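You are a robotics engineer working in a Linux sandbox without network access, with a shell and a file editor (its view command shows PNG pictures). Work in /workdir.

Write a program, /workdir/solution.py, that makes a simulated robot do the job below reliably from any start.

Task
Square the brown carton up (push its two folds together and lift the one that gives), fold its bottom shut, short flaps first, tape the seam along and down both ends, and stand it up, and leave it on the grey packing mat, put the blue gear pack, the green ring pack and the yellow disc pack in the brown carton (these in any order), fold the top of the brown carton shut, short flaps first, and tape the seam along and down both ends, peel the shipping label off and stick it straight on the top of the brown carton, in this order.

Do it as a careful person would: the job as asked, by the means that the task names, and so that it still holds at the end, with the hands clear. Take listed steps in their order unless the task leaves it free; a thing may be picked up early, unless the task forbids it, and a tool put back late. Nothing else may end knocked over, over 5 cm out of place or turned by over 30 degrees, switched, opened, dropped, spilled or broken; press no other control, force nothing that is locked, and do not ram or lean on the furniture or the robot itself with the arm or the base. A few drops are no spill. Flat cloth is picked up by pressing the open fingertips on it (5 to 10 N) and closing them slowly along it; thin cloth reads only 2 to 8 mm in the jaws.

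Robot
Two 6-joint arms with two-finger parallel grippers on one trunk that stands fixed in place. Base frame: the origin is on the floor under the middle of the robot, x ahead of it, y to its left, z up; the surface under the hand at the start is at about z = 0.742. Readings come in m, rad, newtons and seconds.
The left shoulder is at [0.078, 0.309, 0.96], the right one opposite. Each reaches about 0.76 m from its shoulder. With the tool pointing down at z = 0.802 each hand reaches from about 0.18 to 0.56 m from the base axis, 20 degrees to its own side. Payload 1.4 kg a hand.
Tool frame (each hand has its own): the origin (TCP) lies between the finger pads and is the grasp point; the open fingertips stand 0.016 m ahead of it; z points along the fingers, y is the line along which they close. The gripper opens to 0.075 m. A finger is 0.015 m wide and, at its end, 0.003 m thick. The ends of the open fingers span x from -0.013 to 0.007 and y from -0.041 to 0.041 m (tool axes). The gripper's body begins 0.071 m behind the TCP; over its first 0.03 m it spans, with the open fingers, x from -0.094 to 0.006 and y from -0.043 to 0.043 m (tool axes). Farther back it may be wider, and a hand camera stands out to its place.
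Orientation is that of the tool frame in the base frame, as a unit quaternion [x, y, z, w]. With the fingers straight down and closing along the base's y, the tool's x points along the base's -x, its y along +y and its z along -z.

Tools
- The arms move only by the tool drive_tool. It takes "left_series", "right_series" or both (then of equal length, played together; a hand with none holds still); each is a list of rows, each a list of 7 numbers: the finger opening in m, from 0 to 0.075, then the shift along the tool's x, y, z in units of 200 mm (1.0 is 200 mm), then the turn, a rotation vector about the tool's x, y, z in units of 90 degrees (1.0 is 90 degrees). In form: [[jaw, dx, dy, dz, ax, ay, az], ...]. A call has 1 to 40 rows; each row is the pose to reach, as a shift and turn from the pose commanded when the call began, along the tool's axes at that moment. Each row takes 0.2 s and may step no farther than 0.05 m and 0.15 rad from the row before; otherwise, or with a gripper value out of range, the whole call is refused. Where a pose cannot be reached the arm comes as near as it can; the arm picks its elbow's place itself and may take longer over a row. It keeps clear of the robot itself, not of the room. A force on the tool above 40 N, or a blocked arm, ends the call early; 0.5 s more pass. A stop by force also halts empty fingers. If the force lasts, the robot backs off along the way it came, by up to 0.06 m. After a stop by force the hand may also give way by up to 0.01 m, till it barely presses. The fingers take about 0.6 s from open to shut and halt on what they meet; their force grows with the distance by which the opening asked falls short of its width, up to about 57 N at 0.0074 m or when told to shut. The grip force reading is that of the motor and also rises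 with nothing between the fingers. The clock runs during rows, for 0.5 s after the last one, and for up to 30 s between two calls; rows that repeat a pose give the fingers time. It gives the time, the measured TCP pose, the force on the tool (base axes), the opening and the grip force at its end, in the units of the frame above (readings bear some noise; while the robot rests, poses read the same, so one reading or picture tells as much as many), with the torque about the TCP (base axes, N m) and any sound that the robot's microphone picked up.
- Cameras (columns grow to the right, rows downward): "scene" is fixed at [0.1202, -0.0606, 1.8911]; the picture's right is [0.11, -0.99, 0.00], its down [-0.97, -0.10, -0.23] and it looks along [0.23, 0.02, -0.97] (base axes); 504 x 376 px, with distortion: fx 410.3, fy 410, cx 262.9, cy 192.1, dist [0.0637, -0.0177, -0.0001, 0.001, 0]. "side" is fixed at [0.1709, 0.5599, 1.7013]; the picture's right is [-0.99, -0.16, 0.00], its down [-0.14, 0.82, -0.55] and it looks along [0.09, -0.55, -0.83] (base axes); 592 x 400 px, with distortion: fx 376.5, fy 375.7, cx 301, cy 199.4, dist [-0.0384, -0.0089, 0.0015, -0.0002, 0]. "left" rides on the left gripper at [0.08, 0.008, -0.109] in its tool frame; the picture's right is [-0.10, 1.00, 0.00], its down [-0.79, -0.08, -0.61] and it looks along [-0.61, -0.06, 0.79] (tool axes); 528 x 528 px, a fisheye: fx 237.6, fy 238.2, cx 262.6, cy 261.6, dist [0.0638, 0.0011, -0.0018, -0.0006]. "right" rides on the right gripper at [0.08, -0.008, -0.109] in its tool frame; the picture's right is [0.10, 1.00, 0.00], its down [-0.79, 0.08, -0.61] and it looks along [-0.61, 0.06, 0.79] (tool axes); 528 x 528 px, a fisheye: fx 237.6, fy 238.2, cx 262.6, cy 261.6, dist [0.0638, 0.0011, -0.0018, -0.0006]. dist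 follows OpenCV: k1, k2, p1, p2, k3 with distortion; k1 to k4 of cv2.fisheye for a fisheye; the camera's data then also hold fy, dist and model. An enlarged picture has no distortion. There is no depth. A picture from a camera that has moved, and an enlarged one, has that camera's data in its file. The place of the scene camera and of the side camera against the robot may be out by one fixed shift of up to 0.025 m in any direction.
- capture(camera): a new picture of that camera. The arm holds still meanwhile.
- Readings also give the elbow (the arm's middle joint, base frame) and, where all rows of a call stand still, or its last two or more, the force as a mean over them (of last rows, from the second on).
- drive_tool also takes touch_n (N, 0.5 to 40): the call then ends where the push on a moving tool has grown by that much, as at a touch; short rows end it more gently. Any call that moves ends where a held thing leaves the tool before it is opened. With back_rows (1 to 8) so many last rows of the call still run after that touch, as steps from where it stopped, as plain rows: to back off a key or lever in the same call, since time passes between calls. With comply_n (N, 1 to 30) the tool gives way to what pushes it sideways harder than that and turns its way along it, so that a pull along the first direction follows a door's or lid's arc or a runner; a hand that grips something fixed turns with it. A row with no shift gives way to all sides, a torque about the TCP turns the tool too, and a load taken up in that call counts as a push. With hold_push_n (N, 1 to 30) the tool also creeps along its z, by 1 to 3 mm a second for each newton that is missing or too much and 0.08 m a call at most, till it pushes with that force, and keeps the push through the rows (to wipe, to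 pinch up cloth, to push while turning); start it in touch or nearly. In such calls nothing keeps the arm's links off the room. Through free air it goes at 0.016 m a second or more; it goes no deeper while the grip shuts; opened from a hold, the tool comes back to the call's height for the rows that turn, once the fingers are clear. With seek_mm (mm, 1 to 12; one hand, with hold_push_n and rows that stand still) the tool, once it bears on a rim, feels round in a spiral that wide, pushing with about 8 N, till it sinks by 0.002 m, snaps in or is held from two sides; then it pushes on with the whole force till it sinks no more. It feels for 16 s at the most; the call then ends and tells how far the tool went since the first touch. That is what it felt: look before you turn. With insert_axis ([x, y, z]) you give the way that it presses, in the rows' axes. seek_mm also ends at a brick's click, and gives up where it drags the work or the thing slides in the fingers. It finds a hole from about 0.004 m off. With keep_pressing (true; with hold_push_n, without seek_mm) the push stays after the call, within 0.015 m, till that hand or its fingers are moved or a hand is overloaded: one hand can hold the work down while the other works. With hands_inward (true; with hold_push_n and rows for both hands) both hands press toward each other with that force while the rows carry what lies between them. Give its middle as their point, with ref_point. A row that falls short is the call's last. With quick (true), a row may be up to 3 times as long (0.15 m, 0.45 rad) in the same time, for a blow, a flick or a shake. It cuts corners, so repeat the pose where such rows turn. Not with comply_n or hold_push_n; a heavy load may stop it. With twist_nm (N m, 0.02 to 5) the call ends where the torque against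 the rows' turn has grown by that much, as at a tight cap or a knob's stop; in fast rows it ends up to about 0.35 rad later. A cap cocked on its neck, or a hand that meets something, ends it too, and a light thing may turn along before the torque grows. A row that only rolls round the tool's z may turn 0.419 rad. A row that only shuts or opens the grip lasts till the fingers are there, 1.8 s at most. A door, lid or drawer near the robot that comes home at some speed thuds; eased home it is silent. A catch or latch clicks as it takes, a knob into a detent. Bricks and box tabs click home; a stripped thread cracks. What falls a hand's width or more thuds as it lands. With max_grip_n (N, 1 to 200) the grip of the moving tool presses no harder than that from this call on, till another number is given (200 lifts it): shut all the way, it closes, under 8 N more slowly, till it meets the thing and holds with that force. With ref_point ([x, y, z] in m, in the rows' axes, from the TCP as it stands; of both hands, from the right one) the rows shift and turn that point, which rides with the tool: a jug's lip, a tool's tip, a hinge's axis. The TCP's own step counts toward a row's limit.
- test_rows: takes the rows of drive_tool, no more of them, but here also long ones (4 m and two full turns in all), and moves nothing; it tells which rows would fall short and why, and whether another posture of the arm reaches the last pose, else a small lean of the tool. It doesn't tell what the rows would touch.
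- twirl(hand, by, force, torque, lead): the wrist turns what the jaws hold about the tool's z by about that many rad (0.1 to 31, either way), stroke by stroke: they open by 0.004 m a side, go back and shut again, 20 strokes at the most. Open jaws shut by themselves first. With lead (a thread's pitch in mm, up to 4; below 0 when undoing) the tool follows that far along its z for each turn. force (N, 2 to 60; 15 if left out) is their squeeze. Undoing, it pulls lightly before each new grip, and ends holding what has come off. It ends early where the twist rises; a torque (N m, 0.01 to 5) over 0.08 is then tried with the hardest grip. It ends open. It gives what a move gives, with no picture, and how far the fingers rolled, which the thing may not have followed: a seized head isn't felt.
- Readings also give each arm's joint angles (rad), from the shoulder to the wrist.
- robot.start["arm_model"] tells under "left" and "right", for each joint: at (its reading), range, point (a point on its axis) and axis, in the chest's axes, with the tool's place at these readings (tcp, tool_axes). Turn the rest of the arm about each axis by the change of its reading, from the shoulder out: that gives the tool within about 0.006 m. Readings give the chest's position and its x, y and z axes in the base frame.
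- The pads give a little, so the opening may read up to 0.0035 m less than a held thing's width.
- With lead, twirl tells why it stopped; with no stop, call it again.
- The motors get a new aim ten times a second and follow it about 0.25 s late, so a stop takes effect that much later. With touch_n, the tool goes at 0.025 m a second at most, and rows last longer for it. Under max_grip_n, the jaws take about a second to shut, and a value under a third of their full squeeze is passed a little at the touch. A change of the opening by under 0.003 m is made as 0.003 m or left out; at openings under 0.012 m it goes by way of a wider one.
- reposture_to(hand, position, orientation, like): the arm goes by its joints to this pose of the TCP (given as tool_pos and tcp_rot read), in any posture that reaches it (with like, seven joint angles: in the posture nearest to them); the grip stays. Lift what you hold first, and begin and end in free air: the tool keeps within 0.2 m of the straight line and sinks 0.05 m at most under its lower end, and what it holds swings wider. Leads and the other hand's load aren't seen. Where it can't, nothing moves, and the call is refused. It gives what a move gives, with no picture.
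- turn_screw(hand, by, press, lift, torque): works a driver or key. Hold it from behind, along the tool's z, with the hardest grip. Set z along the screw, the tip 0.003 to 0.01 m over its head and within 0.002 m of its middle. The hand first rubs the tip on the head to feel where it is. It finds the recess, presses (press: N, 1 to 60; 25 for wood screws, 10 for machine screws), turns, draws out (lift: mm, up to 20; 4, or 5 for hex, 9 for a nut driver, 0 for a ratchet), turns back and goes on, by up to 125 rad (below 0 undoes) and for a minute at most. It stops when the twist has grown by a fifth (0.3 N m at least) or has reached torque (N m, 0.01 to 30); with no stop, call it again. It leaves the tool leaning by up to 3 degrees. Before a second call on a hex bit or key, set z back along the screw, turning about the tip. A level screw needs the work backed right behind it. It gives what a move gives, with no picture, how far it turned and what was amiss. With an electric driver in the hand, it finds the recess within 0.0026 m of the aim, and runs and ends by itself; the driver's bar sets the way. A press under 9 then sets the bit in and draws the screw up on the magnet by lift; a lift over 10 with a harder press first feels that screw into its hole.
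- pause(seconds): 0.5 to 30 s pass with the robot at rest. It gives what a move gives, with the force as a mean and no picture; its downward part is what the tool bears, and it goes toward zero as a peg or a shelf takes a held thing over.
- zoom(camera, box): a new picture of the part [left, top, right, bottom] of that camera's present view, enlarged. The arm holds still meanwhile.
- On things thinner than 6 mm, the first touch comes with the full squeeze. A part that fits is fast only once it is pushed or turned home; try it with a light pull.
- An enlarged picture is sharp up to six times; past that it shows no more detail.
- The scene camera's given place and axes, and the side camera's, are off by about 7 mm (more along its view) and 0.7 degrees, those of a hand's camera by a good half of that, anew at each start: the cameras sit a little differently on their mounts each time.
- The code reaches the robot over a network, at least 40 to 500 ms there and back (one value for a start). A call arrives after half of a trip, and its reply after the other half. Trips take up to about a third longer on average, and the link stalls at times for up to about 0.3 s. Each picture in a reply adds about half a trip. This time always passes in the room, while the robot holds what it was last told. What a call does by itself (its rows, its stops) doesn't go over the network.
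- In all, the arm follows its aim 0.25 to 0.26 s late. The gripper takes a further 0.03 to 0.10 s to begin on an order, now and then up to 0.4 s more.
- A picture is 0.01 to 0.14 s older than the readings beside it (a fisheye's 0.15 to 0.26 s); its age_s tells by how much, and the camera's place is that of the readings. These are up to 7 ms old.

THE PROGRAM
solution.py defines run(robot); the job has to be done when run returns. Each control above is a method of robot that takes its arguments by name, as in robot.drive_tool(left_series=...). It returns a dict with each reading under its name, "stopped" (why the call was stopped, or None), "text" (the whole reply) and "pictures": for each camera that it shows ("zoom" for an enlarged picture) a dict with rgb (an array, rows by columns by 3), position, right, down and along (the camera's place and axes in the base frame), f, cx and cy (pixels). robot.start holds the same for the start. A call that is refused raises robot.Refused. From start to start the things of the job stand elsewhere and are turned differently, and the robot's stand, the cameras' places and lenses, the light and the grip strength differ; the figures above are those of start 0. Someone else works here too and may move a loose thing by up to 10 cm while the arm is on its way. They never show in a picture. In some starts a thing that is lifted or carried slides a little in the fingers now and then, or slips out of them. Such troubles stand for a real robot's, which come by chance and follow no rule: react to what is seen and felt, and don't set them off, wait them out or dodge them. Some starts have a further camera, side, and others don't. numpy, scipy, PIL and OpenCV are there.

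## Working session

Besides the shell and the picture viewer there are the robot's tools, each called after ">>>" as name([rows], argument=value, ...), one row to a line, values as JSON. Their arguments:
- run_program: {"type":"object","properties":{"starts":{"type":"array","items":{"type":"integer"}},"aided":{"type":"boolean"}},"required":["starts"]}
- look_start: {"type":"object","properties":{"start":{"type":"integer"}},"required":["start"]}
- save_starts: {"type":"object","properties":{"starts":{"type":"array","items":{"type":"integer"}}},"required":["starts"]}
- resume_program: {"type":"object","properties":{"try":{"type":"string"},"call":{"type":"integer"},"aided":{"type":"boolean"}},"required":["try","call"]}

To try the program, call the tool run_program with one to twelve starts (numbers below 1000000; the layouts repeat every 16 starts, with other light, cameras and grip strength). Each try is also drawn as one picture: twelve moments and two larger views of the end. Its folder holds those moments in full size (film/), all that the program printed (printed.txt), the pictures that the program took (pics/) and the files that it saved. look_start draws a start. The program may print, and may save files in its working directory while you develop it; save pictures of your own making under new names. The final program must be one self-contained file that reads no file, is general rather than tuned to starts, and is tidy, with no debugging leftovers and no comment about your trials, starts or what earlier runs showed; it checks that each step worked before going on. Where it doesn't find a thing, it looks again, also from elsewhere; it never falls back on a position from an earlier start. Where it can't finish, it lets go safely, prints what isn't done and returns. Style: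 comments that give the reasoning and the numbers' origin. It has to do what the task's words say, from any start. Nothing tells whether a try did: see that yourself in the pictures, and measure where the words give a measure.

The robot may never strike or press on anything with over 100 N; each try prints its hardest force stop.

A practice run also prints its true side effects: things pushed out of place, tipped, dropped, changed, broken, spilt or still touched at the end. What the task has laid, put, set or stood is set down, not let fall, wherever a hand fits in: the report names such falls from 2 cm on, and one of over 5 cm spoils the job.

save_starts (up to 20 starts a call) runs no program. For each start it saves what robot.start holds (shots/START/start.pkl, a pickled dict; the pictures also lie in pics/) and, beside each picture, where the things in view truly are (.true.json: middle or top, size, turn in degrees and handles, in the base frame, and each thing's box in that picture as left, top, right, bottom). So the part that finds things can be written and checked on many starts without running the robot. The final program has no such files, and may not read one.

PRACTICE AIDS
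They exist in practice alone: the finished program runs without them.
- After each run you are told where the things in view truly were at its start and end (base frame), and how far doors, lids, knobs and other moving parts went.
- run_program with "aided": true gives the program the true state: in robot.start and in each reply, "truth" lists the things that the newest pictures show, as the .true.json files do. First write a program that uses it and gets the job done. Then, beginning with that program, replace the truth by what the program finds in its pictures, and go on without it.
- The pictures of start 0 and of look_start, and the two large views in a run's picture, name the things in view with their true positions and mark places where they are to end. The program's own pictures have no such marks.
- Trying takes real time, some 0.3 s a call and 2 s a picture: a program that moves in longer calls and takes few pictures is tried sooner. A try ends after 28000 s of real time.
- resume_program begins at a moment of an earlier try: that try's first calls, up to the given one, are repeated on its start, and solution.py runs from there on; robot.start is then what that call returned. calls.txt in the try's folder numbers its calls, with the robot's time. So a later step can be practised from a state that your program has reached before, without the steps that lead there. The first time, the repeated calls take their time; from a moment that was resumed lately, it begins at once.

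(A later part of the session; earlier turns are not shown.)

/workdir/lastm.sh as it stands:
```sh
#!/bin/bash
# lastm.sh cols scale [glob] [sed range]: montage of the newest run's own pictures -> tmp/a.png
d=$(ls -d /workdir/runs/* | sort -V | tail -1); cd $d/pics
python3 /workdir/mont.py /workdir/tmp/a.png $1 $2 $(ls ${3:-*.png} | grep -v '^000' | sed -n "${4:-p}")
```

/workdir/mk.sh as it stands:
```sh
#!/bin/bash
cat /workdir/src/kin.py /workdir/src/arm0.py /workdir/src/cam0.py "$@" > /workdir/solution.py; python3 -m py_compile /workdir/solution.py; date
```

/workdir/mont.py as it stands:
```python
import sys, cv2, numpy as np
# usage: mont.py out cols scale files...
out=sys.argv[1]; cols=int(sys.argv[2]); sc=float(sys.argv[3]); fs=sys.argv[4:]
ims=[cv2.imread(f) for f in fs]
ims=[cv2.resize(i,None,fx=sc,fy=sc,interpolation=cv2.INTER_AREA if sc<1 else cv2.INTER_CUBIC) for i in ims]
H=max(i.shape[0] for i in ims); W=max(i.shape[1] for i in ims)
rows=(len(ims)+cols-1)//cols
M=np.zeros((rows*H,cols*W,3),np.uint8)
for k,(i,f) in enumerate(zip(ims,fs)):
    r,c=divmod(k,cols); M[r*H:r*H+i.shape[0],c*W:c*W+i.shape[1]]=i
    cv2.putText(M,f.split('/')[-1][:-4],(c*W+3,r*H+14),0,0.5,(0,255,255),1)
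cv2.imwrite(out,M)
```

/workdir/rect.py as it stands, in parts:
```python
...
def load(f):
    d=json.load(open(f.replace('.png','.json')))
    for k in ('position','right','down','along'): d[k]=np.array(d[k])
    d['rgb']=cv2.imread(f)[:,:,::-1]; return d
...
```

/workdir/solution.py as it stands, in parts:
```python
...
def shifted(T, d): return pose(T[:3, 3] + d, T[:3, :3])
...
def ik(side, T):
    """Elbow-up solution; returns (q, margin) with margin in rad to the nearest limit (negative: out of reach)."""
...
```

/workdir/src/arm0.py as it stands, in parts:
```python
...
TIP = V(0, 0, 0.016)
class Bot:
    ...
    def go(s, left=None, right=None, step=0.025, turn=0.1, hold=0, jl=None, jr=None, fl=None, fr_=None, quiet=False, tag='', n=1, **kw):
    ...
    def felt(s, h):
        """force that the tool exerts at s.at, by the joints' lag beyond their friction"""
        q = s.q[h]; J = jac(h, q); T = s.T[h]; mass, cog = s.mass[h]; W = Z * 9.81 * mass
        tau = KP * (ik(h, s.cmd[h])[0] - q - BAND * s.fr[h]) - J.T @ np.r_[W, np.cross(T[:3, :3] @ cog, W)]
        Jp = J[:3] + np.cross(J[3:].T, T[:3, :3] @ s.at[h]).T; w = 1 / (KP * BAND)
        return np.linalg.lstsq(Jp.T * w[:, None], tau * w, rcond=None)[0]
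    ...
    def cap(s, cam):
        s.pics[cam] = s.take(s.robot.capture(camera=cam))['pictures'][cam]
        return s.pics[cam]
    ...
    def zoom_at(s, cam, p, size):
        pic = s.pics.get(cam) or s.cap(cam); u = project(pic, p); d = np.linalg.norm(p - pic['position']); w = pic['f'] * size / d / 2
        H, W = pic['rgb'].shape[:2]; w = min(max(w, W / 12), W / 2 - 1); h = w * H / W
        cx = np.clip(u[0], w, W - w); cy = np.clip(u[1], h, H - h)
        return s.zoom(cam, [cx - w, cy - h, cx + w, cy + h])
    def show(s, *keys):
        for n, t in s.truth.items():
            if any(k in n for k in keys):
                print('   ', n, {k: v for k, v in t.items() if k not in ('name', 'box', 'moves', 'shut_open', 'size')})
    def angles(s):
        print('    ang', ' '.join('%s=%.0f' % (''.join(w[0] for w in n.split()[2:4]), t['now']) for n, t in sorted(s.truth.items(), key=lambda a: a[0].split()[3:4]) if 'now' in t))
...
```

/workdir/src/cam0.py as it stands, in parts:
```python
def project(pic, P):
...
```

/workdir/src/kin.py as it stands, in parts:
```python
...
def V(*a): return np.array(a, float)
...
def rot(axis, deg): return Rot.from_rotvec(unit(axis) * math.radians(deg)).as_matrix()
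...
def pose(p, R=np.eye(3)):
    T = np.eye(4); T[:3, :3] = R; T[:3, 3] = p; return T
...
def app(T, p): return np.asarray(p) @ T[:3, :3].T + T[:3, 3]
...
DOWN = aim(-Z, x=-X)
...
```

```bash
cd /workdir && ./lastm.sh 3 1.0 && ls runs/015_start11 runs/015_start11/pics && cat runs/015_start11/printed.txt
```

```text
runs/015_start11:
calls.txt
film
film.png
pics
printed.txt
solution.py
state.pkl

runs/015_start11/pics:
000_left.json
000_left.png
000_right.json
000_right.png
000_scene.json
000_scene.png
000_side.json
000_side.png
012_zoom.json
012_zoom.png
015_zoom.json
015_zoom.png
017_zoom.json
017_zoom.png
020_zoom.json
020_zoom.png
022_zoom.json
022_zoom.png
024_zoom.json
024_zoom.png
t5.9  l [0.427 -0.091 0.913] e [-2 3 -1] [0 0 1] push [0 -0 -0] F [-3 3 -1] g0.0
t5.9  r [0.323 -0.370 0.914] e [-1 0 -0] [-0 0 1] push [-0 -0 1] F [2 -2 1] g50.0
t10.1  l [0.431 -0.116 0.773] e [3 -3 20] [-1 -1 0] push [3 -3 -7] F [-1 3 8] g0.0
t13.9  r [0.313 -0.368 0.765] e [-2 2 5] [1 0 0] push [8 2 -14] F [-6 -2 17] g49.9
t14.8  r [0.317 -0.369 0.770] e [1 1 1] [1 -0 0] push [4 1 -8] F [-0 0 -3] g50.0
t17.0  r [0.330 -0.369 0.765] e [-11 1 -4] [1 2 -1] push [4 1 -5] F [-7 -0 6] g50.2
    ang fb=0 lb=0 bb=0 rb=-0 lt=0 ft=0 bt=0 rt=-0 lw=2 bw=178 rw=2
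t18.7  r [0.342 -0.373 0.786] e [-2 -3 -2] [-1 1 -1] push [-0 1 1] F [-1 -0 -2] g50.0
    ang fb=0 lb=0 bb=-1 rb=-0 lt=0 ft=0 bt=0 rt=-0 lw=2 bw=178 rw=2
t20.5  r [0.350 -0.374 0.805] e [-1 -4 -2] [-1 0 -1] push [1 1 -0] F [-0 -1 -3] g50.0
    ang fb=0 lb=0 bb=-1 rb=-0 lt=0 ft=0 bt=0 rt=-0 lw=2 bw=178 rw=2
t22.2  r [0.361 -0.371 0.820] e [-1 -1 -2] [-0 1 -1] push [-0 0 1] F [-0 -0 -2] g50.0
    ang fb=0 lb=0 bb=-1 rb=-0 lt=0 ft=0 bt=0 rt=-0 lw=2 bw=178 rw=2
t23.9  r [0.377 -0.370 0.833] e [-1 -0 -1] [0 0 -0] push [0 0 -1] F [-3 0 -0] g50.0
    ang fb=0 lb=0 bb=-1 rb=-0 lt=0 ft=0 bt=0 rt=-0 lw=2 bw=178 rw=2
t25.2  r [0.351 -0.372 0.865] e [3 -3 1] [-1 -1 0] push [-1 0 0] F [3 -0 -0] g50.0
    ang fb=0 lb=0 bb=-1 rb=-0 lt=0 ft=0 bt=0 rt=-0 lw=2 bw=178 rw=2
```

View /workdir/tmp/a.png

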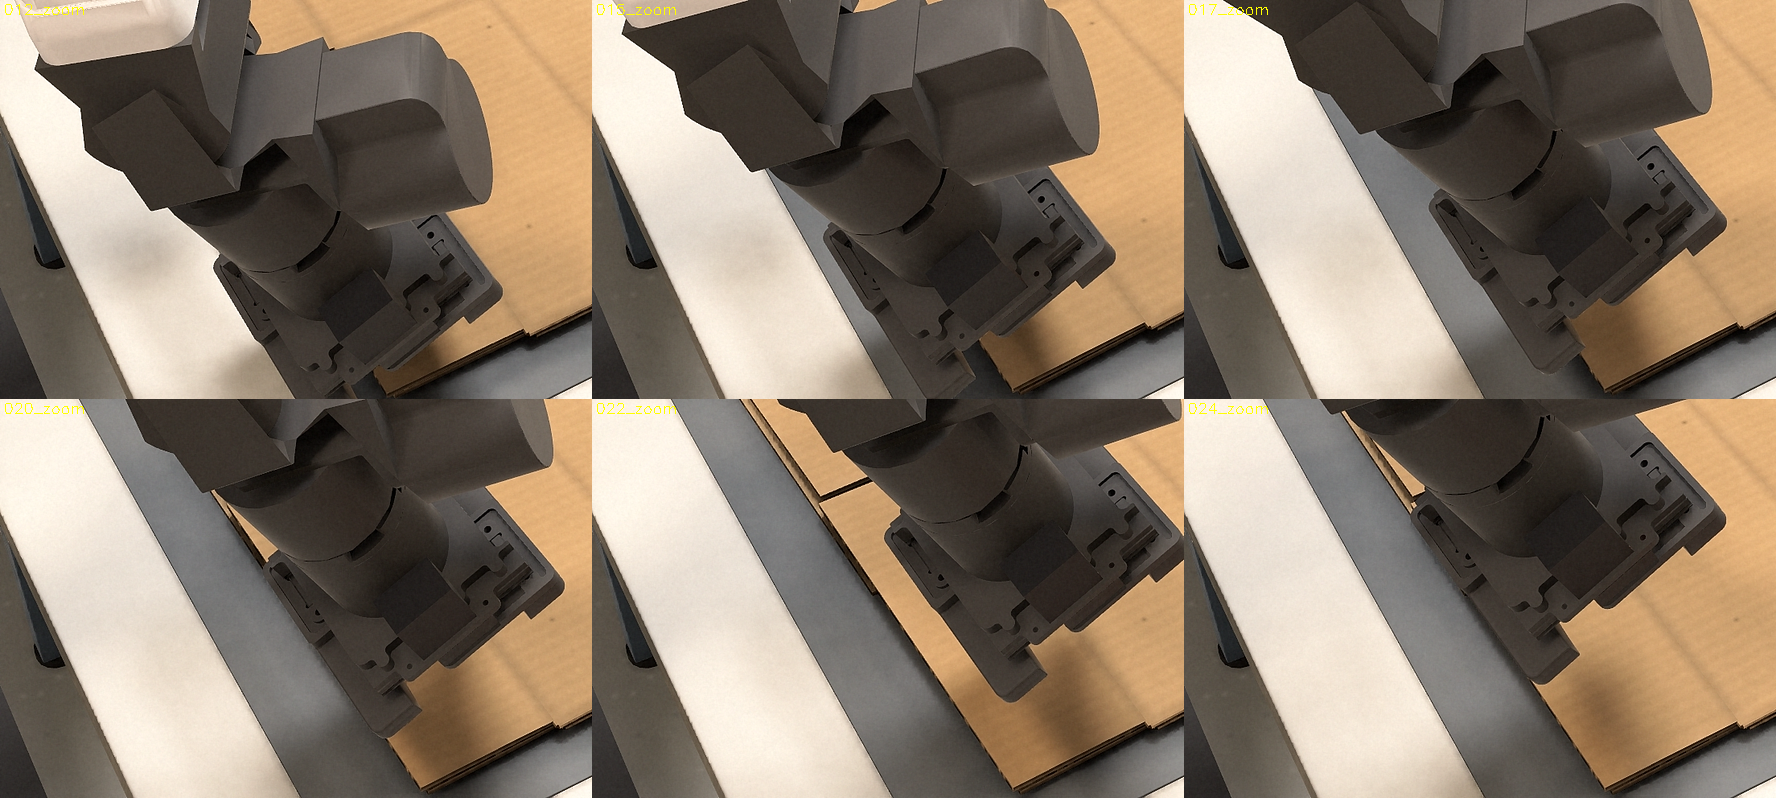

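View /workdir/start0/pics/000_side.png

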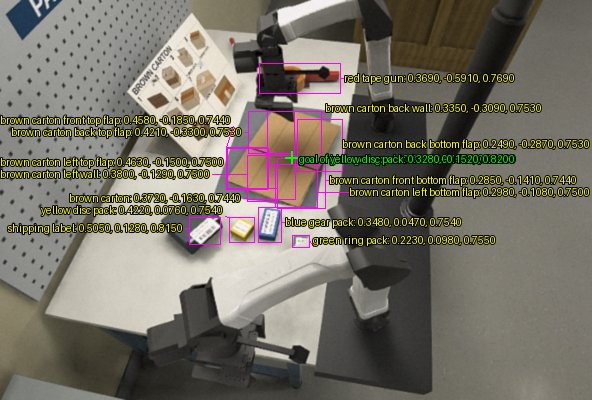

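```bash
cd /workdir && python3 -c "
import json,glob
for f in glob.glob('shots/11/pics/*side*.true.json')+glob.glob('shots/11/*side*.true.json'):
    d=json.load(open(f))
    for t in (d if isinstance(d,list) else d.get('things',d)):
        print(t)
"; ls shots/11 shots/11/pics; python3 mont.py tmp/a.png 3 1.2 shots/11/pics/000_right.png shots/11/pics/000_left.png shots/11/pics/000_scene.png; ls runs/*/pics | head -150 | tr '\n' ' '
```

```text
{'name': 'grey packing mat', 'top': [0.435, -0.25, 0.742], 'size': [0.42, 0.31], 'yaw': -90.0}
{'name': 'blue gear pack', 'centre': [0.463, 0.026, 0.754], 'size': [0.092, 0.048, 0.028], 'yaw': 147.0, 'tilt': 0, 'foot_top_z': [0.74, 0.768], 'box': [223, 129, 268, 153]}
{'name': 'brown carton inside', 'top': [0.39, -0.175, 0.82], 'size': [0.208, 0.138], 'yaw': -90.0}
{'name': 'green ring pack', 'centre': [0.295, 0.127, 0.755], 'size': [0.094, 0.048, 0.03], 'yaw': 146.0, 'tilt': 0, 'foot_top_z': [0.74, 0.77], 'box': [133, 127, 183, 153]}
{'name': 'yellow disc pack', 'centre': [0.442, 0.16, 0.754], 'size': [0.05, 0.05, 0.028], 'yaw': -160.0, 'tilt': 0, 'foot_top_z': [0.74, 0.768], 'box': [199, 107, 230, 125]}
{'name': 'shipping label', 'centre': [0.531, 0.06, 0.815], 'size': [0.072, 0.046, 0.0], 'yaw': -90.0, 'tilt': 0, 'foot_top_z': [0.815, 0.816], 'box': [256, 93, 276, 104]}
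{'name': 'brown carton front bottom flap', 'centre': [0.346, -0.175, 0.744], 'handles': [[0.316, -0.139, 0.744]], 'moves': 'turns', 'axis': [0.0, 1.0, 0.0], 'pivot': [0.384, -0.175, 0.744], 'now': 0.0, 'shut_open': [90.0, 0.0], 'box': [196, 191, 261, 265]}
{'name': 'brown carton left bottom flap', 'centre': [0.35, -0.14, 0.75], 'handles': [[0.32, -0.164, 0.751]], 'moves': 'turns', 'axis': [0.0, -1.0, 0.03], 'pivot': [0.388, -0.14, 0.75], 'now': 0.0, 'shut_open': [90.0, 0.0], 'box': [197, 178, 262, 235]}
{'name': 'brown carton left wall', 'centre': [0.435, -0.14, 0.75], 'moves': 'turns', 'axis': [-1.0, 0.0, 0.0], 'pivot': [0.435, -0.215, 0.751], 'now': 2.0, 'shut_open': [90.0, 0.0], 'box': [231, 163, 308, 220]}
{'name': 'brown carton back bottom flap', 'centre': [0.346, -0.325, 0.753], 'handles': [[0.316, -0.361, 0.753]], 'moves': 'turns', 'axis': [0.0, -1.0, 0.0], 'pivot': [0.384, -0.325, 0.753], 'now': 0.0, 'shut_open': [90.0, 0.0], 'box': [224, 222, 321, 329]}
{'name': 'brown carton back wall', 'centre': [0.435, -0.325, 0.753], 'moves': 'turns', 'axis': [-1.0, 0.0, 0.0], 'pivot': [0.435, -0.435, 0.751], 'now': 178.0, 'shut_open': [90.0, 0.0], 'box': [261, 203, 377, 310]}
{'name': 'brown carton right bottom flap', 'centre': [0.35, -0.36, 0.746], 'handles': [[0.32, -0.336, 0.746]], 'moves': 'turns', 'axis': [0.0, 1.0, -0.03], 'pivot': [0.388, -0.36, 0.746], 'now': -0.0, 'shut_open': [90.0, 0.0], 'box': [281, 308, 322, 329]}
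{'name': 'brown carton left top flap', 'centre': [0.52, -0.14, 0.75], 'handles': [[0.55, -0.14, 0.75]], 'moves': 'turns', 'axis': [0.0, 1.0, -0.03], 'pivot': [0.482, -0.14, 0.75], 'now': 0.0, 'shut_open': [90.0, 0.0], 'box': [273, 153, 340, 203]}
{'name': 'brown carton front top flap', 'centre': [0.524, -0.175, 0.744], 'handles': [[0.554, -0.175, 0.744]], 'moves': 'turns', 'axis': [0.0, -1.0, 0.0], 'pivot': [0.486, -0.175, 0.744], 'now': 0.0, 'shut_open': [90.0, 0.0], 'box': [306, 153, 341, 204]}
{'name': 'brown carton right wall', 'centre': [0.435, -0.36, 0.746], 'moves': 'turns', 'axis': [-1.0, 0.0, 0.0], 'pivot': [0.435, -0.285, 0.745], 'now': 2.0, 'shut_open': [90.0, 0.0], 'box': [324, 285, 375, 310]}
{'name': 'brown carton back top flap', 'centre': [0.524, -0.325, 0.753], 'handles': [[0.554, -0.325, 0.753]], 'moves': 'turns', 'axis': [0.0, 1.0, 0.0], 'pivot': [0.486, -0.325, 0.753], 'now': 0.0, 'shut_open': [90.0, 0.0], 'box': [311, 191, 412, 282]}
shots/11:
pics
start.pkl

shots/11/pics:
000_left.json
000_left.png
000_left.true.json
000_right.json
000_right.png
000_right.true.json
000_scene.json
000_scene.png
000_scene.true.json
000_side.json
000_side.png
000_side.true.json
runs/002_start1/pics: 000_left.json 000_left.png 000_right.json 000_right.png 000_scene.json 000_scene.png 000_side.json 000_side.png 001_zoom.json 001_zoom.png 002_zoom.json 002_zoom.png 003_zoom.json 003_zoom.png 004_zoom.json 004_zoom.png 005_zoom.json 005_zoom.png 006_zoom.json 006_zoom.png 007_side.json 007_side.png 009_right.json 009_right.png 010_zoom.json 010_zoom.png  runs/003_start0/pics: 000_left.json 000_left.png 000_right.json 000_right.png 000_scene.json 000_scene.png 000_side.json 000_side.png 002_zoom.json 002_zoom.png 003_zoom.json 003_zoom.png 004_zoom.json 004_zoom.png 007_right.json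 007_right.png 008_zoom.json 008_zoom.png 010_right.json 010_right.png 011_zoom.json 011_zoom.png 014_right.json 014_right.png 015_zoom.json 015_zoom.png 017_right.json 017_right.png 018_zoom.json 018_zoom.png  runs/004_start10/pics: 000_left.json 000_left.png 000_right.json 000_right.png 000_scene.json 000_scene.png 000_side.json 000_side.png  runs/005_start10/pics: 000_left.json 000_left.png 000_right.json 000_right.png 000_scene.json 000_scene.png 000_side.json 000_side.png 001_zoom.json 001_zoom.png 002_zoom.json 002_zoom.png 003_zoom.json 003_zoom.png 005_right.json 005_right.png 007_zoom.json 007_zoom.png  runs/006_start8/pics: 000_left.json 000_left.png 000_right.json 000_right.png 000_scene.json 000_scene.png 000_side.json 000_side.png 005_zoom.json 005_zoom.png 011_side.json 011_side.png 013_zoom.json 013_zoom.png 016_zoom.json 016_zoom.png 018_zoom.json 018_zoom.png 020_zoom.json 020_zoom.png 022_zoom.json 022_zoom.png 025_zoom.json 025_zoom.png  runs/007_start8/pics: 021_zoom.json 021_zoom.png 022_side.json 022_side.png 024_zoom.json 024_zoom.png 027_zoom.json 027_zoom.png 029_zoom.json 029_zoom.png 031_zoom.json 031_zoom.png 033_zoom.json 033_zoom.png 036_zoom.json 036_zoom.png 038_zoom.json 038_zoom.png 040_zoom.json 040_zoom.png  runs/008_start8/pics: 000_left.json 000_left.png 000_right.json 000_right.png 000_scene.json 000_scene.png 000_side.json 000_side.png 006_zoom.json 006_zoom.png 010_zoom.json 
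```

View /workdir/tmp/a.png

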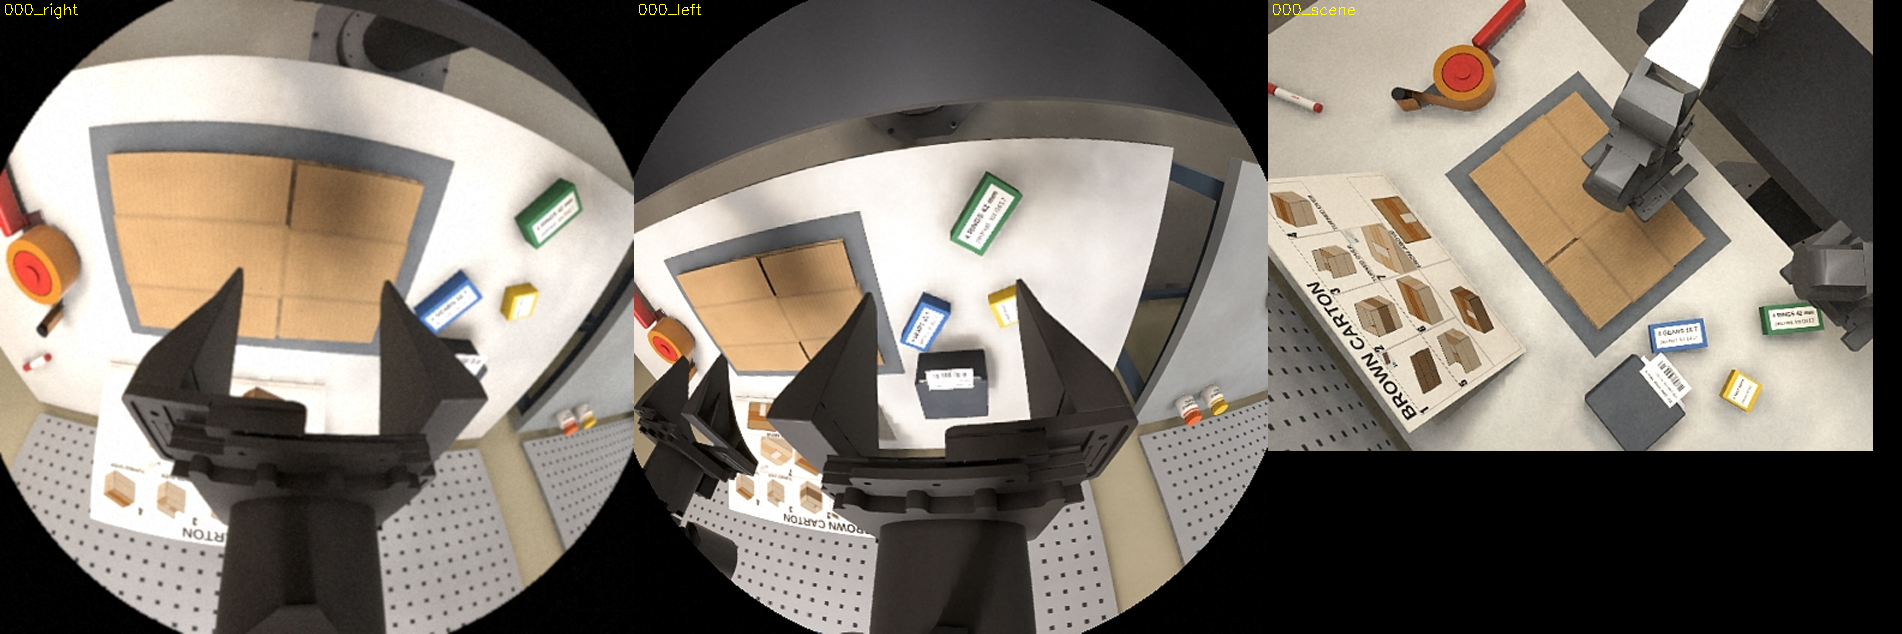

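```bash
cd /workdir && cat runs/003_start0/solution.py | tail -30 | cut -c1-200; python3 mont.py tmp/a.png 4 0.8 runs/003_start0/pics/002_zoom.png runs/003_start0/pics/003_zoom.png runs/003_start0/pics/004_zoom.png runs/005_start10/pics/001_zoom.png runs/005_start10/pics/002_zoom.png runs/006_start8/pics/013_zoom.png runs/006_start8/pics/011_side.png runs/007_start8/pics/040_zoom.png
```

```text
                print('   ', n, {k: v for k, v in t.items() if k not in ('name', 'box', 'moves', 'shut_open')})
    def angles(s):
        print('    ang', {n.replace('brown carton ', '').replace(' flap', '').replace('bottom', 'b').replace('top', 't'): t['now'] for n, t in sorted(s.truth.items()) if 'now' in t})

def project(pic, P):
    P = np.asarray(P, float); Q = (P - pic['position']) @ np.array([pic['right'], pic['down'], pic['along']]).T
    x, y, z = Q[..., 0], Q[..., 1], Q[..., 2]; k = pic.get('dist'); fy = pic.get('fy', pic['f'])
    if pic.get('model') == 'fisheye':
        r = np.hypot(x, y) + 1e-12; t = np.arctan2(r, z); t2 = t * t
        d = t * (1 + t2 * (k[0] + t2 * (k[1] + t2 * (k[2] + t2 * k[3])))) / r
        u, v = x * d, y * d
    else:
        u, v = x / z, y / z
        if k is not None:
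            r2 = u * u + v * v; g = 1 + r2 * (k[0] + r2 * (k[1] + r2 * k[4]))
            u, v = u * g + 2 * k[2] * u * v + k[3] * (r2 + 2 * u * u), v * g + k[2] * (r2 + 2 * v * v) + 2 * k[3] * u * v
    return np.stack([pic['cx'] + pic['f'] * u, pic['cy'] + fy * v], -1)

def run(robot):
    b = Bot(robot); b.pics = robot.start['pictures']
    g = np.array(b.truth['red tape gun']['centre'])
    b.go(right=pose(V(0.3,-0.2,0.97), DOWN))
    b.zoom_at('scene', g+V(0.08,0.03,0), 0.2)
    b.zoom_at('scene', g, 0.45)
    b.zoom_at('side', g+V(0.08,0.03,0), 0.2)
    for p, R in [(V(0.42,-0.55,0.86), rot(Z,-30)@DOWN), (V(0.45,-0.50,0.83), rot(Z,-30)@rot(Y,-10)@DOWN), (V(0.45,-0.45,0.80), rot(Z,-80)@rot(Y,-30)@DOWN), (V(0.45,-0.66,0.80), rot(Z,10)@rot(Y,-20)@DO
        b.go(right=[shifted(b.cmd['right'], V(0,0,0.93-b.cmd['right'][2,3])), pose(V(p[0],p[1],0.92),R), pose(p,R)])
        b.pics['right'] = b.cap('right')
        b.zoom_at('right', g+V(0.11,0.03,0), 0.13)
    b.show('gun')
```

View /workdir/tmp/a.png

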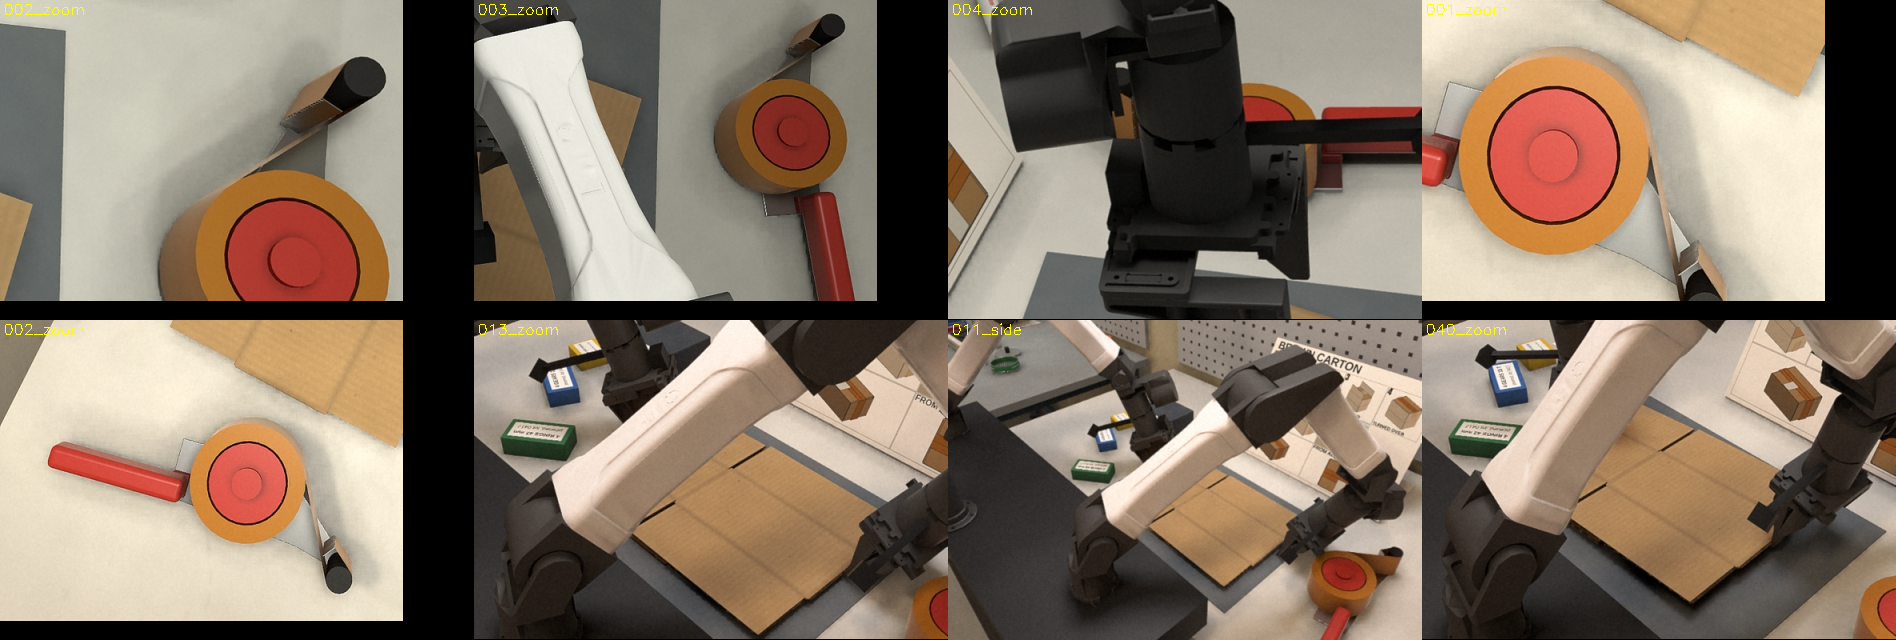

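```bash
cd /workdir && cat > exp/e8.py <<'EOF'

def run(robot):
    b = Bot(robot)
    import pickle
    out=[]
    H = rot(Y,-90)@DOWN
    p = V(0.55,-0.3,1.15)
    b.go(right=[pose(V(0.42,-0.3,1.05),rot(Y,-45)@DOWN), pose(p,H)])
    for roll,jaw in ((0,0.075),(0,0.0),(90,0.0),(90,0.075)):
        b.go(right=pose(p,H@rot(Z,roll)), jr=jaw, hold=4)
        z=b.zoom_at('scene', p-X*0.1, 0.42)
        out.append((z,b.T['right']))
    pickle.dump(out,open('hand.pkl','wb'))
EOF
./mk.sh exp/e8.py; python3 -c "
import pickle
for s in range(16):
    p=pickle.load(open('/workdir/shots/%d/start.pkl'%s,'rb'))['pictures']
    print(s,p['scene']['position'],p['side']['position'])"
```

```text
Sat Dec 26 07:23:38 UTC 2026
0 [ 0.1202 -0.0606  1.8911] [0.1709 0.5599 1.7013]
1 [0.0691 0.0338 1.8391] [-0.2115 -1.2779  1.9849]
2 [ 0.4784 -0.0023  1.8663] [ 0.0786 -1.1717  1.6009]
3 [0.7106 0.0276 2.1248] [ 0.0049 -1.0145  2.1965]
4 [0.3012 0.2791 1.793 ] [ 0.3278 -0.8518  1.3676]
5 [ 0.3082 -0.334   1.8644] [ 0.3116 -0.9364  1.4101]
6 [0.0385 0.1242 1.872 ] [0.7213 0.8029 1.878 ]
7 [ 0.3328 -0.2588  1.8485] [ 0.3985 -0.9352  1.8996]
8 [ 0.3803 -0.0275  1.7957] [-0.1071 -0.7019  1.3538]
9 [ 0.4606 -0.1746  1.8787] [ 0.2803 -0.7142  1.5795]
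10 [ 0.5205 -0.2821  1.7697] [-0.0106 -0.918   1.6897]
11 [ 0.6047 -0.0559  1.7619] [ 0.1482 -0.8211  1.4114]
12 [ 0.7012 -0.126   1.891 ] [ 0.2682 -0.9007  1.464 ]
13 [ 0.4691 -0.3114  2.1314] [ 0.1489 -0.6389  1.5846]
14 [0.0344 0.1027 2.0061] [ 0.1427 -0.7441  1.5165]
15 [0.3147 0.0555 2.1606] [ 0.0308 -0.8086  1.4569]
```

>>> run_program(starts=[0], aided=true)

```text
start 0: the program ran to its end; ended at 16 s after 11 calls; force stops 0; side effects: none; picture: runs/016_start0/film.png
truly, at the start (base frame, m): brown carton middle [0.372, -0.163, 0.744], turned -104.0 degrees; grey packing mat top [0.385, -0.25, 0.742], turned -90.0 degrees; blue gear pack middle [0.348, 0.047, 0.754], turned -89.0 degrees; brown carton inside top [0.328, -0.152, 0.82], turned -104.0 degrees; green ring pack middle [0.223, 0.098, 0.755], turned -176.0 degrees; yellow disc pack middle [0.422, 0.076, 0.754], turned -21.0 degrees; shipping label middle [0.505, 0.128, 0.815], turned -121.0 degrees; brown carton back wall middle [0.335, -0.309, 0.753], turned to 178.0 degrees (shut 90.0, open 0.0); brown carton back bottom flap middle [0.249, -0.287, 0.753], turned to 0.0 degrees (shut 90.0, open 0.0); brown carton front bottom flap middle [0.285, -0.141, 0.744], turned to 0.0 degrees (shut 90.0, open 0.0); brown carton left wall middle [0.38, -0.129, 0.75], turned to 2.0 degrees (shut 90.0, open 0.0); brown carton left bottom flap middle [0.298, -0.108, 0.75], turned to 0.0 degrees (shut 90.0, open 0.0); brown carton back top flap middle [0.421, -0.33, 0.753], turned to 0.0 degrees (shut 90.0, open 0.0); brown carton front top flap middle [0.458, -0.185, 0.744], turned to 0.0 degrees (shut 90.0, open 0.0); brown carton left top flap middle [0.463, -0.15, 0.75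], turned to 0.0 degrees (shut 90.0, open 0.0); red tape gun middle [0.369, -0.591, 0.769], turned 10.0 degrees
truly, at the end (base frame, m): brown carton middle [0.372, -0.163, 0.744], turned -104.0 degrees; grey packing mat top [0.385, -0.25, 0.742], turned -90.0 degrees; blue gear pack middle [0.348, 0.047, 0.754], turned -89.0 degrees; brown carton inside top [0.328, -0.152, 0.82], turned -104.0 degrees; green ring pack middle [0.223, 0.098, 0.755], turned -176.0 degrees; yellow disc pack middle [0.422, 0.076, 0.754], turned -21.0 degrees; shipping label middle [0.505, 0.128, 0.815], turned -121.0 degrees; leaflet middle [0.708, -0.368, 0.873], turned -96.0 degrees; brown carton back top flap middle [0.421, -0.33, 0.753], turned to 0.0 degrees (shut 90.0, open 0.0); brown carton front top flap middle [0.458, -0.185, 0.744], turned to 0.0 degrees (shut 90.0, open 0.0); brown carton left top flap middle [0.463, -0.15, 0.75], turned to 0.0 degrees (shut 90.0, open 0.0); brown carton back wall middle [0.335, -0.309, 0.753], turned to 178.0 degrees (shut 90.0, open 0.0)
truly, parts that move: brown carton back wall turns from 90 (shut) to 0 (open) degrees: 178 at the start, 178 to 178 on the way, 178 at the end; brown carton back bottom flap turns from 90 (shut) to 0 (open) degrees: 0 at the start, 0 to 0 on the way, 0 at the end; brown carton front bottom flap turns from 90 (shut) to 0 (open) degrees: 0 at the start, 0 to 0 on the way, 0 at the end; brown carton left wall turns from 90 (shut) to 0 (open) degrees: 2 at the start, 2 to 2 on the way, 2 at the end; brown carton left bottom flap turns from 90 (shut) to 0 (open) degrees: 0 at the start, 0 to 0 on the way, 0 at the end; brown carton back top flap turns from 90 (shut) to 0 (open) degrees: 0 at the start, 0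 to 0 on the way, 0 at the end; brown carton front top flap turns from 90 (shut) to 0 (open) degrees: 0 at the start, 0 to 0 on the way, 0 at the end; brown carton left top flap turns from 90 (shut) to 0 (open) degrees: 0 at the start, 0 to 0 on the way, 0 at the end
t5.3  r [0.548 -0.299 1.141] e [-2 1 -9] [-0 2 0] push [2 0 1] F [1 0 2] g75.1
t6.9  r [0.549 -0.299 1.146] e [-1 1 -4] [-0 0 0] push [1 -0 0] F [-0 0 1] g75.1
t9.1  r [0.549 -0.299 1.148] e [-1 1 -2] [-0 -0 0] push [-0 -0 -0] F [-0 -0 1] g0.0
t13.8  r [0.550 -0.299 1.151] e [0 1 1] [0 -0 0] push [-1 -0 -0] F [1 1 2] g0.0
t15.9  r [0.550 -0.299 1.151] e [-0 1 1] [0 -0 0] push [-0 -0 -0] F [-1 0 1] g75.1
```

```bash
cd /workdir && cat > tmp/h.py <<'EOF'
exec(open('/workdir/src/kin.py').read()); exec(open('/workdir/src/cam0.py').read())
import pickle
out=pickle.load(open('runs/016_start0/hand.pkl','rb'))
ims=[]
for k,(z,T) in enumerate(out):
    # resample in the tool's plane facing up
    zs=np.arange(-0.28,0.04,0.0004); ws=np.arange(-0.13,0.13,0.0004)
    Zg,Wg=np.meshgrid(zs,ws)
    P=np.stack([np.full_like(Zg,-0.03),Wg,Zg],-1) if k<2 else np.stack([Wg,np.zeros_like(Zg),Zg],-1)
    u=project(z,app(T,P)).astype('f4')
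    im=cv2.remap(z['rgb'],u[...,0],u[...,1],cv2.INTER_CUBIC)[...,::-1].copy()
    im=(255*(im/255.)**0.6).astype('u1')
    for a in np.arange(-0.25,0.04,0.05):
        x=int((a+0.28)/0.0004); cv2.line(im,(x,0),(x,650),(0,200,0),1); cv2.putText(im,'%.2f'%a,(x,12),0,0.4,(0,0,255))
    for a in np.arange(-0.1,0.12,0.05):
        x=int((a+0.13)/0.0004); cv2.line(im,(0,x),(800,x),(0,200,0),1); cv2.putText(im,'%.2f'%a,(0,x),0,0.4,(0,0,255))
    ims.append(im)
cv2.imwrite('tmp/a.png',np.vstack([np.hstack(ims[:2]),np.hstack(ims[2:])]))
EOF
python3 tmp/h.py
```

```text
(no output)
```

View /workdir/tmp/a.png

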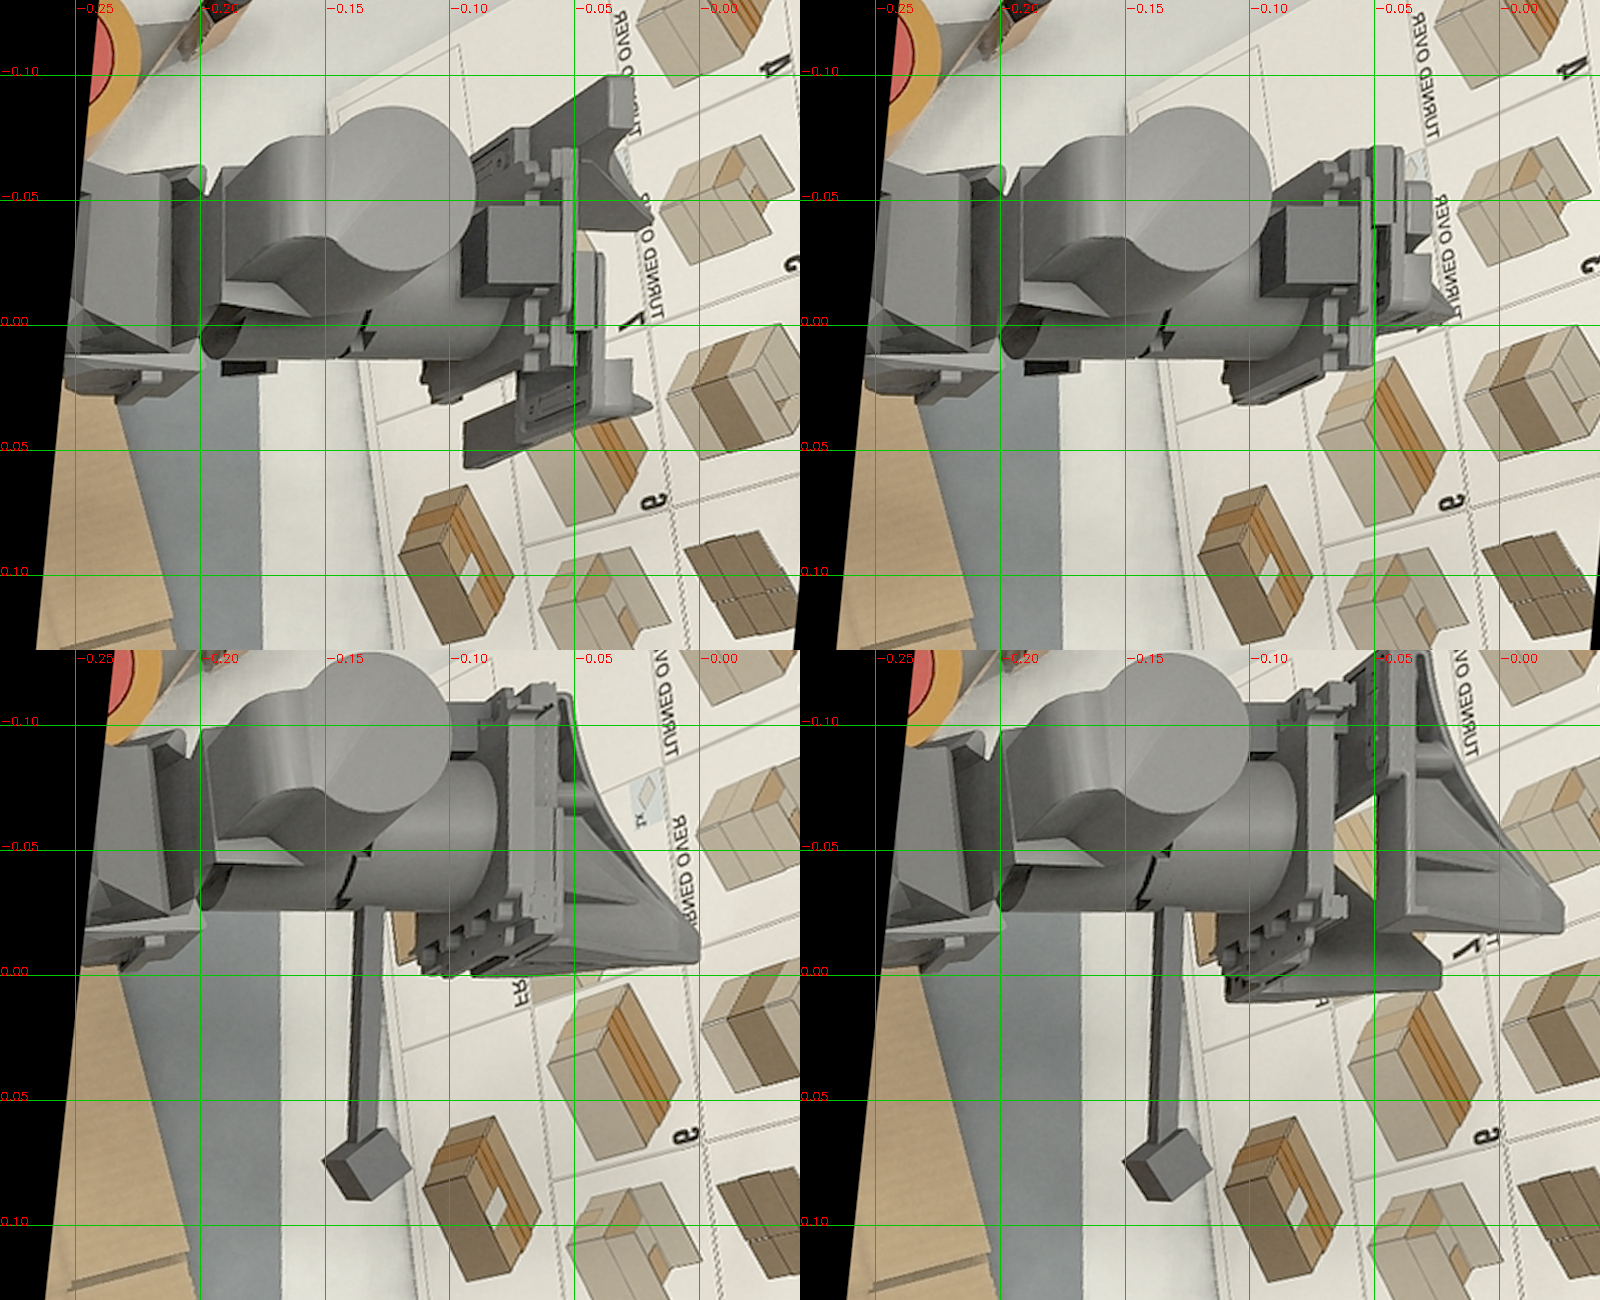

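```bash
cd /workdir
cat >> src/arm0.py <<'EOF'
def ori(az, tilt, roll=0): return rot(Z, az) @ rot(Y, -tilt) @ rot(Z, roll) @ DOWN
def put(p, R, at=TIP): return pose(np.asarray(p) - R @ at, R)
def servo(b, h, T, at=TIP, axes=(0, 1, 2), tol=0.001, tries=3, **kw):
    """go to T and work off what is left by shifting the aim"""
    b.go(**{h: T}, hold=1, **kw); off = np.zeros(3); m = np.zeros(3); m[list(axes)] = 1
    for _ in range(tries):
        e = (app(T, at) - app(b.T[h], at)) * m
        if np.abs(e).max() < tol: break
        off += e * 0.8
        b.go(**{h: shifted(T, off)}, hold=1, quiet=True)
    print('   servo', h, ((app(b.T[h], at) - app(T, at)) * 1000).round(1), (off * 1000).round(1))
def floor(b, h, p, R, at=TIP, down=0.025):
    b.at[h] = at
    b.go(**{h: put(p + Z * 0.015, R, at)}, quiet=True)
    zs = []
    for d in (0.005, -0.002, -0.009):
        b.go(**{h: put(p + Z * d, R, at)}, step=0.004, hold=1, quiet=True)
        zs.append(app(b.T[h], at)[2])
    print('   floor', h, np.array(zs), b.F[h], b.felt(h))
    return zs[-1]
EOF
cat > exp/e9.py <<'EOF'

def run(robot):
    b = Bot(robot)
    RL = ori(-40,40,-90); aL = V(0.006,-0.0165,0.016)
    RR = ori(60,45,-90); aR = V(0.0,-0.039,0.016)
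    b.go(left=put(V(0.29,-0.17,0.86),RL,aL), right=put(V(0.43,-0.46,0.88),RR,aR), jl=0.03, jr=0.075)
    zl = floor(b,'left',V(0.285,-0.19,0.742),RL,aL)
    b.go(left=put(V(0.29,-0.19,zl+0.025),RL,aL))
    servo(b,'left',put(V(0.295,-0.19,zl+0.0095),RL,aL),aL,axes=(2,))
    b.zoom_at('left',app(b.T['left'],aL),0.1) if b.cap('left') else 0
    b.go(left=shifted(b.des['left'],V(0.03,0,0)),step=0.004)
    b.cap('left'); b.zoom_at('left',app(b.T['left'],aL),0.1)
    b.go(left=shifted(b.des['left'],V(0,0,-0.006)),fl=V(0,0,-7),n=4,hold=1)
    b.cap('left'); b.zoom_at('left',app(b.T['left'],aL),0.1)
    b.cap('scene'); b.angles(); b.show('right wall','back wall')
    zr = floor(b,'right',V(0.43,-0.455,0.742),RR,aR)
    b.go(right=put(V(0.43,-0.455,zr+0.003),RR,aR))
    b.go(right=put(V(0.43,-0.42,zr+0.003),RR,aR),step=0.004)
    b.cap('right'); b.zoom_at('right',app(b.T['right'],aR),0.1)
    for a in (10,20,30):
        s,c=math.sin(math.radians(a)),math.cos(math.radians(a))
        b.go(right=put(V(0.43,-0.42+0.15*(1-c),zr+0.15*s),RR,aR),step=0.005)
        b.zoom_at('side', V(0.36,-0.28,0.78), 0.45); b.angles()
EOF
./mk.sh exp/e9.py; python3 - <<'EOF'
exec(open('/workdir/solution.py').read())
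print(ik('left',put(V(0.31,-0.19,0.75),ori(-40,40,-90))))
for r in (-90,90): print(ik('right',put(V(0.43,-0.44,0.75),ori(60,45,r))), ori(60,45,r)[:,0])
EOF
```

```text
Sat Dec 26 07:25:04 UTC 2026
(array([ 1.2846,  0.944 ,  1.5776,  0.01  ,  1.9345, -1.1   ]), np.float64(0.9590185771636404))
(array([-0.6725,  1.0185,  1.4118,  0.8586,  0.7964, -0.209 ]), np.float64(0.6774099543205456)) [-0.866  0.5   -0.   ]
(array([-0.7095,  0.7837,  1.913 ,  0.6277,  0.8025,  2.8817]), np.float64(-0.822654415651725)) [ 0.866 -0.5   -0.   ]
```

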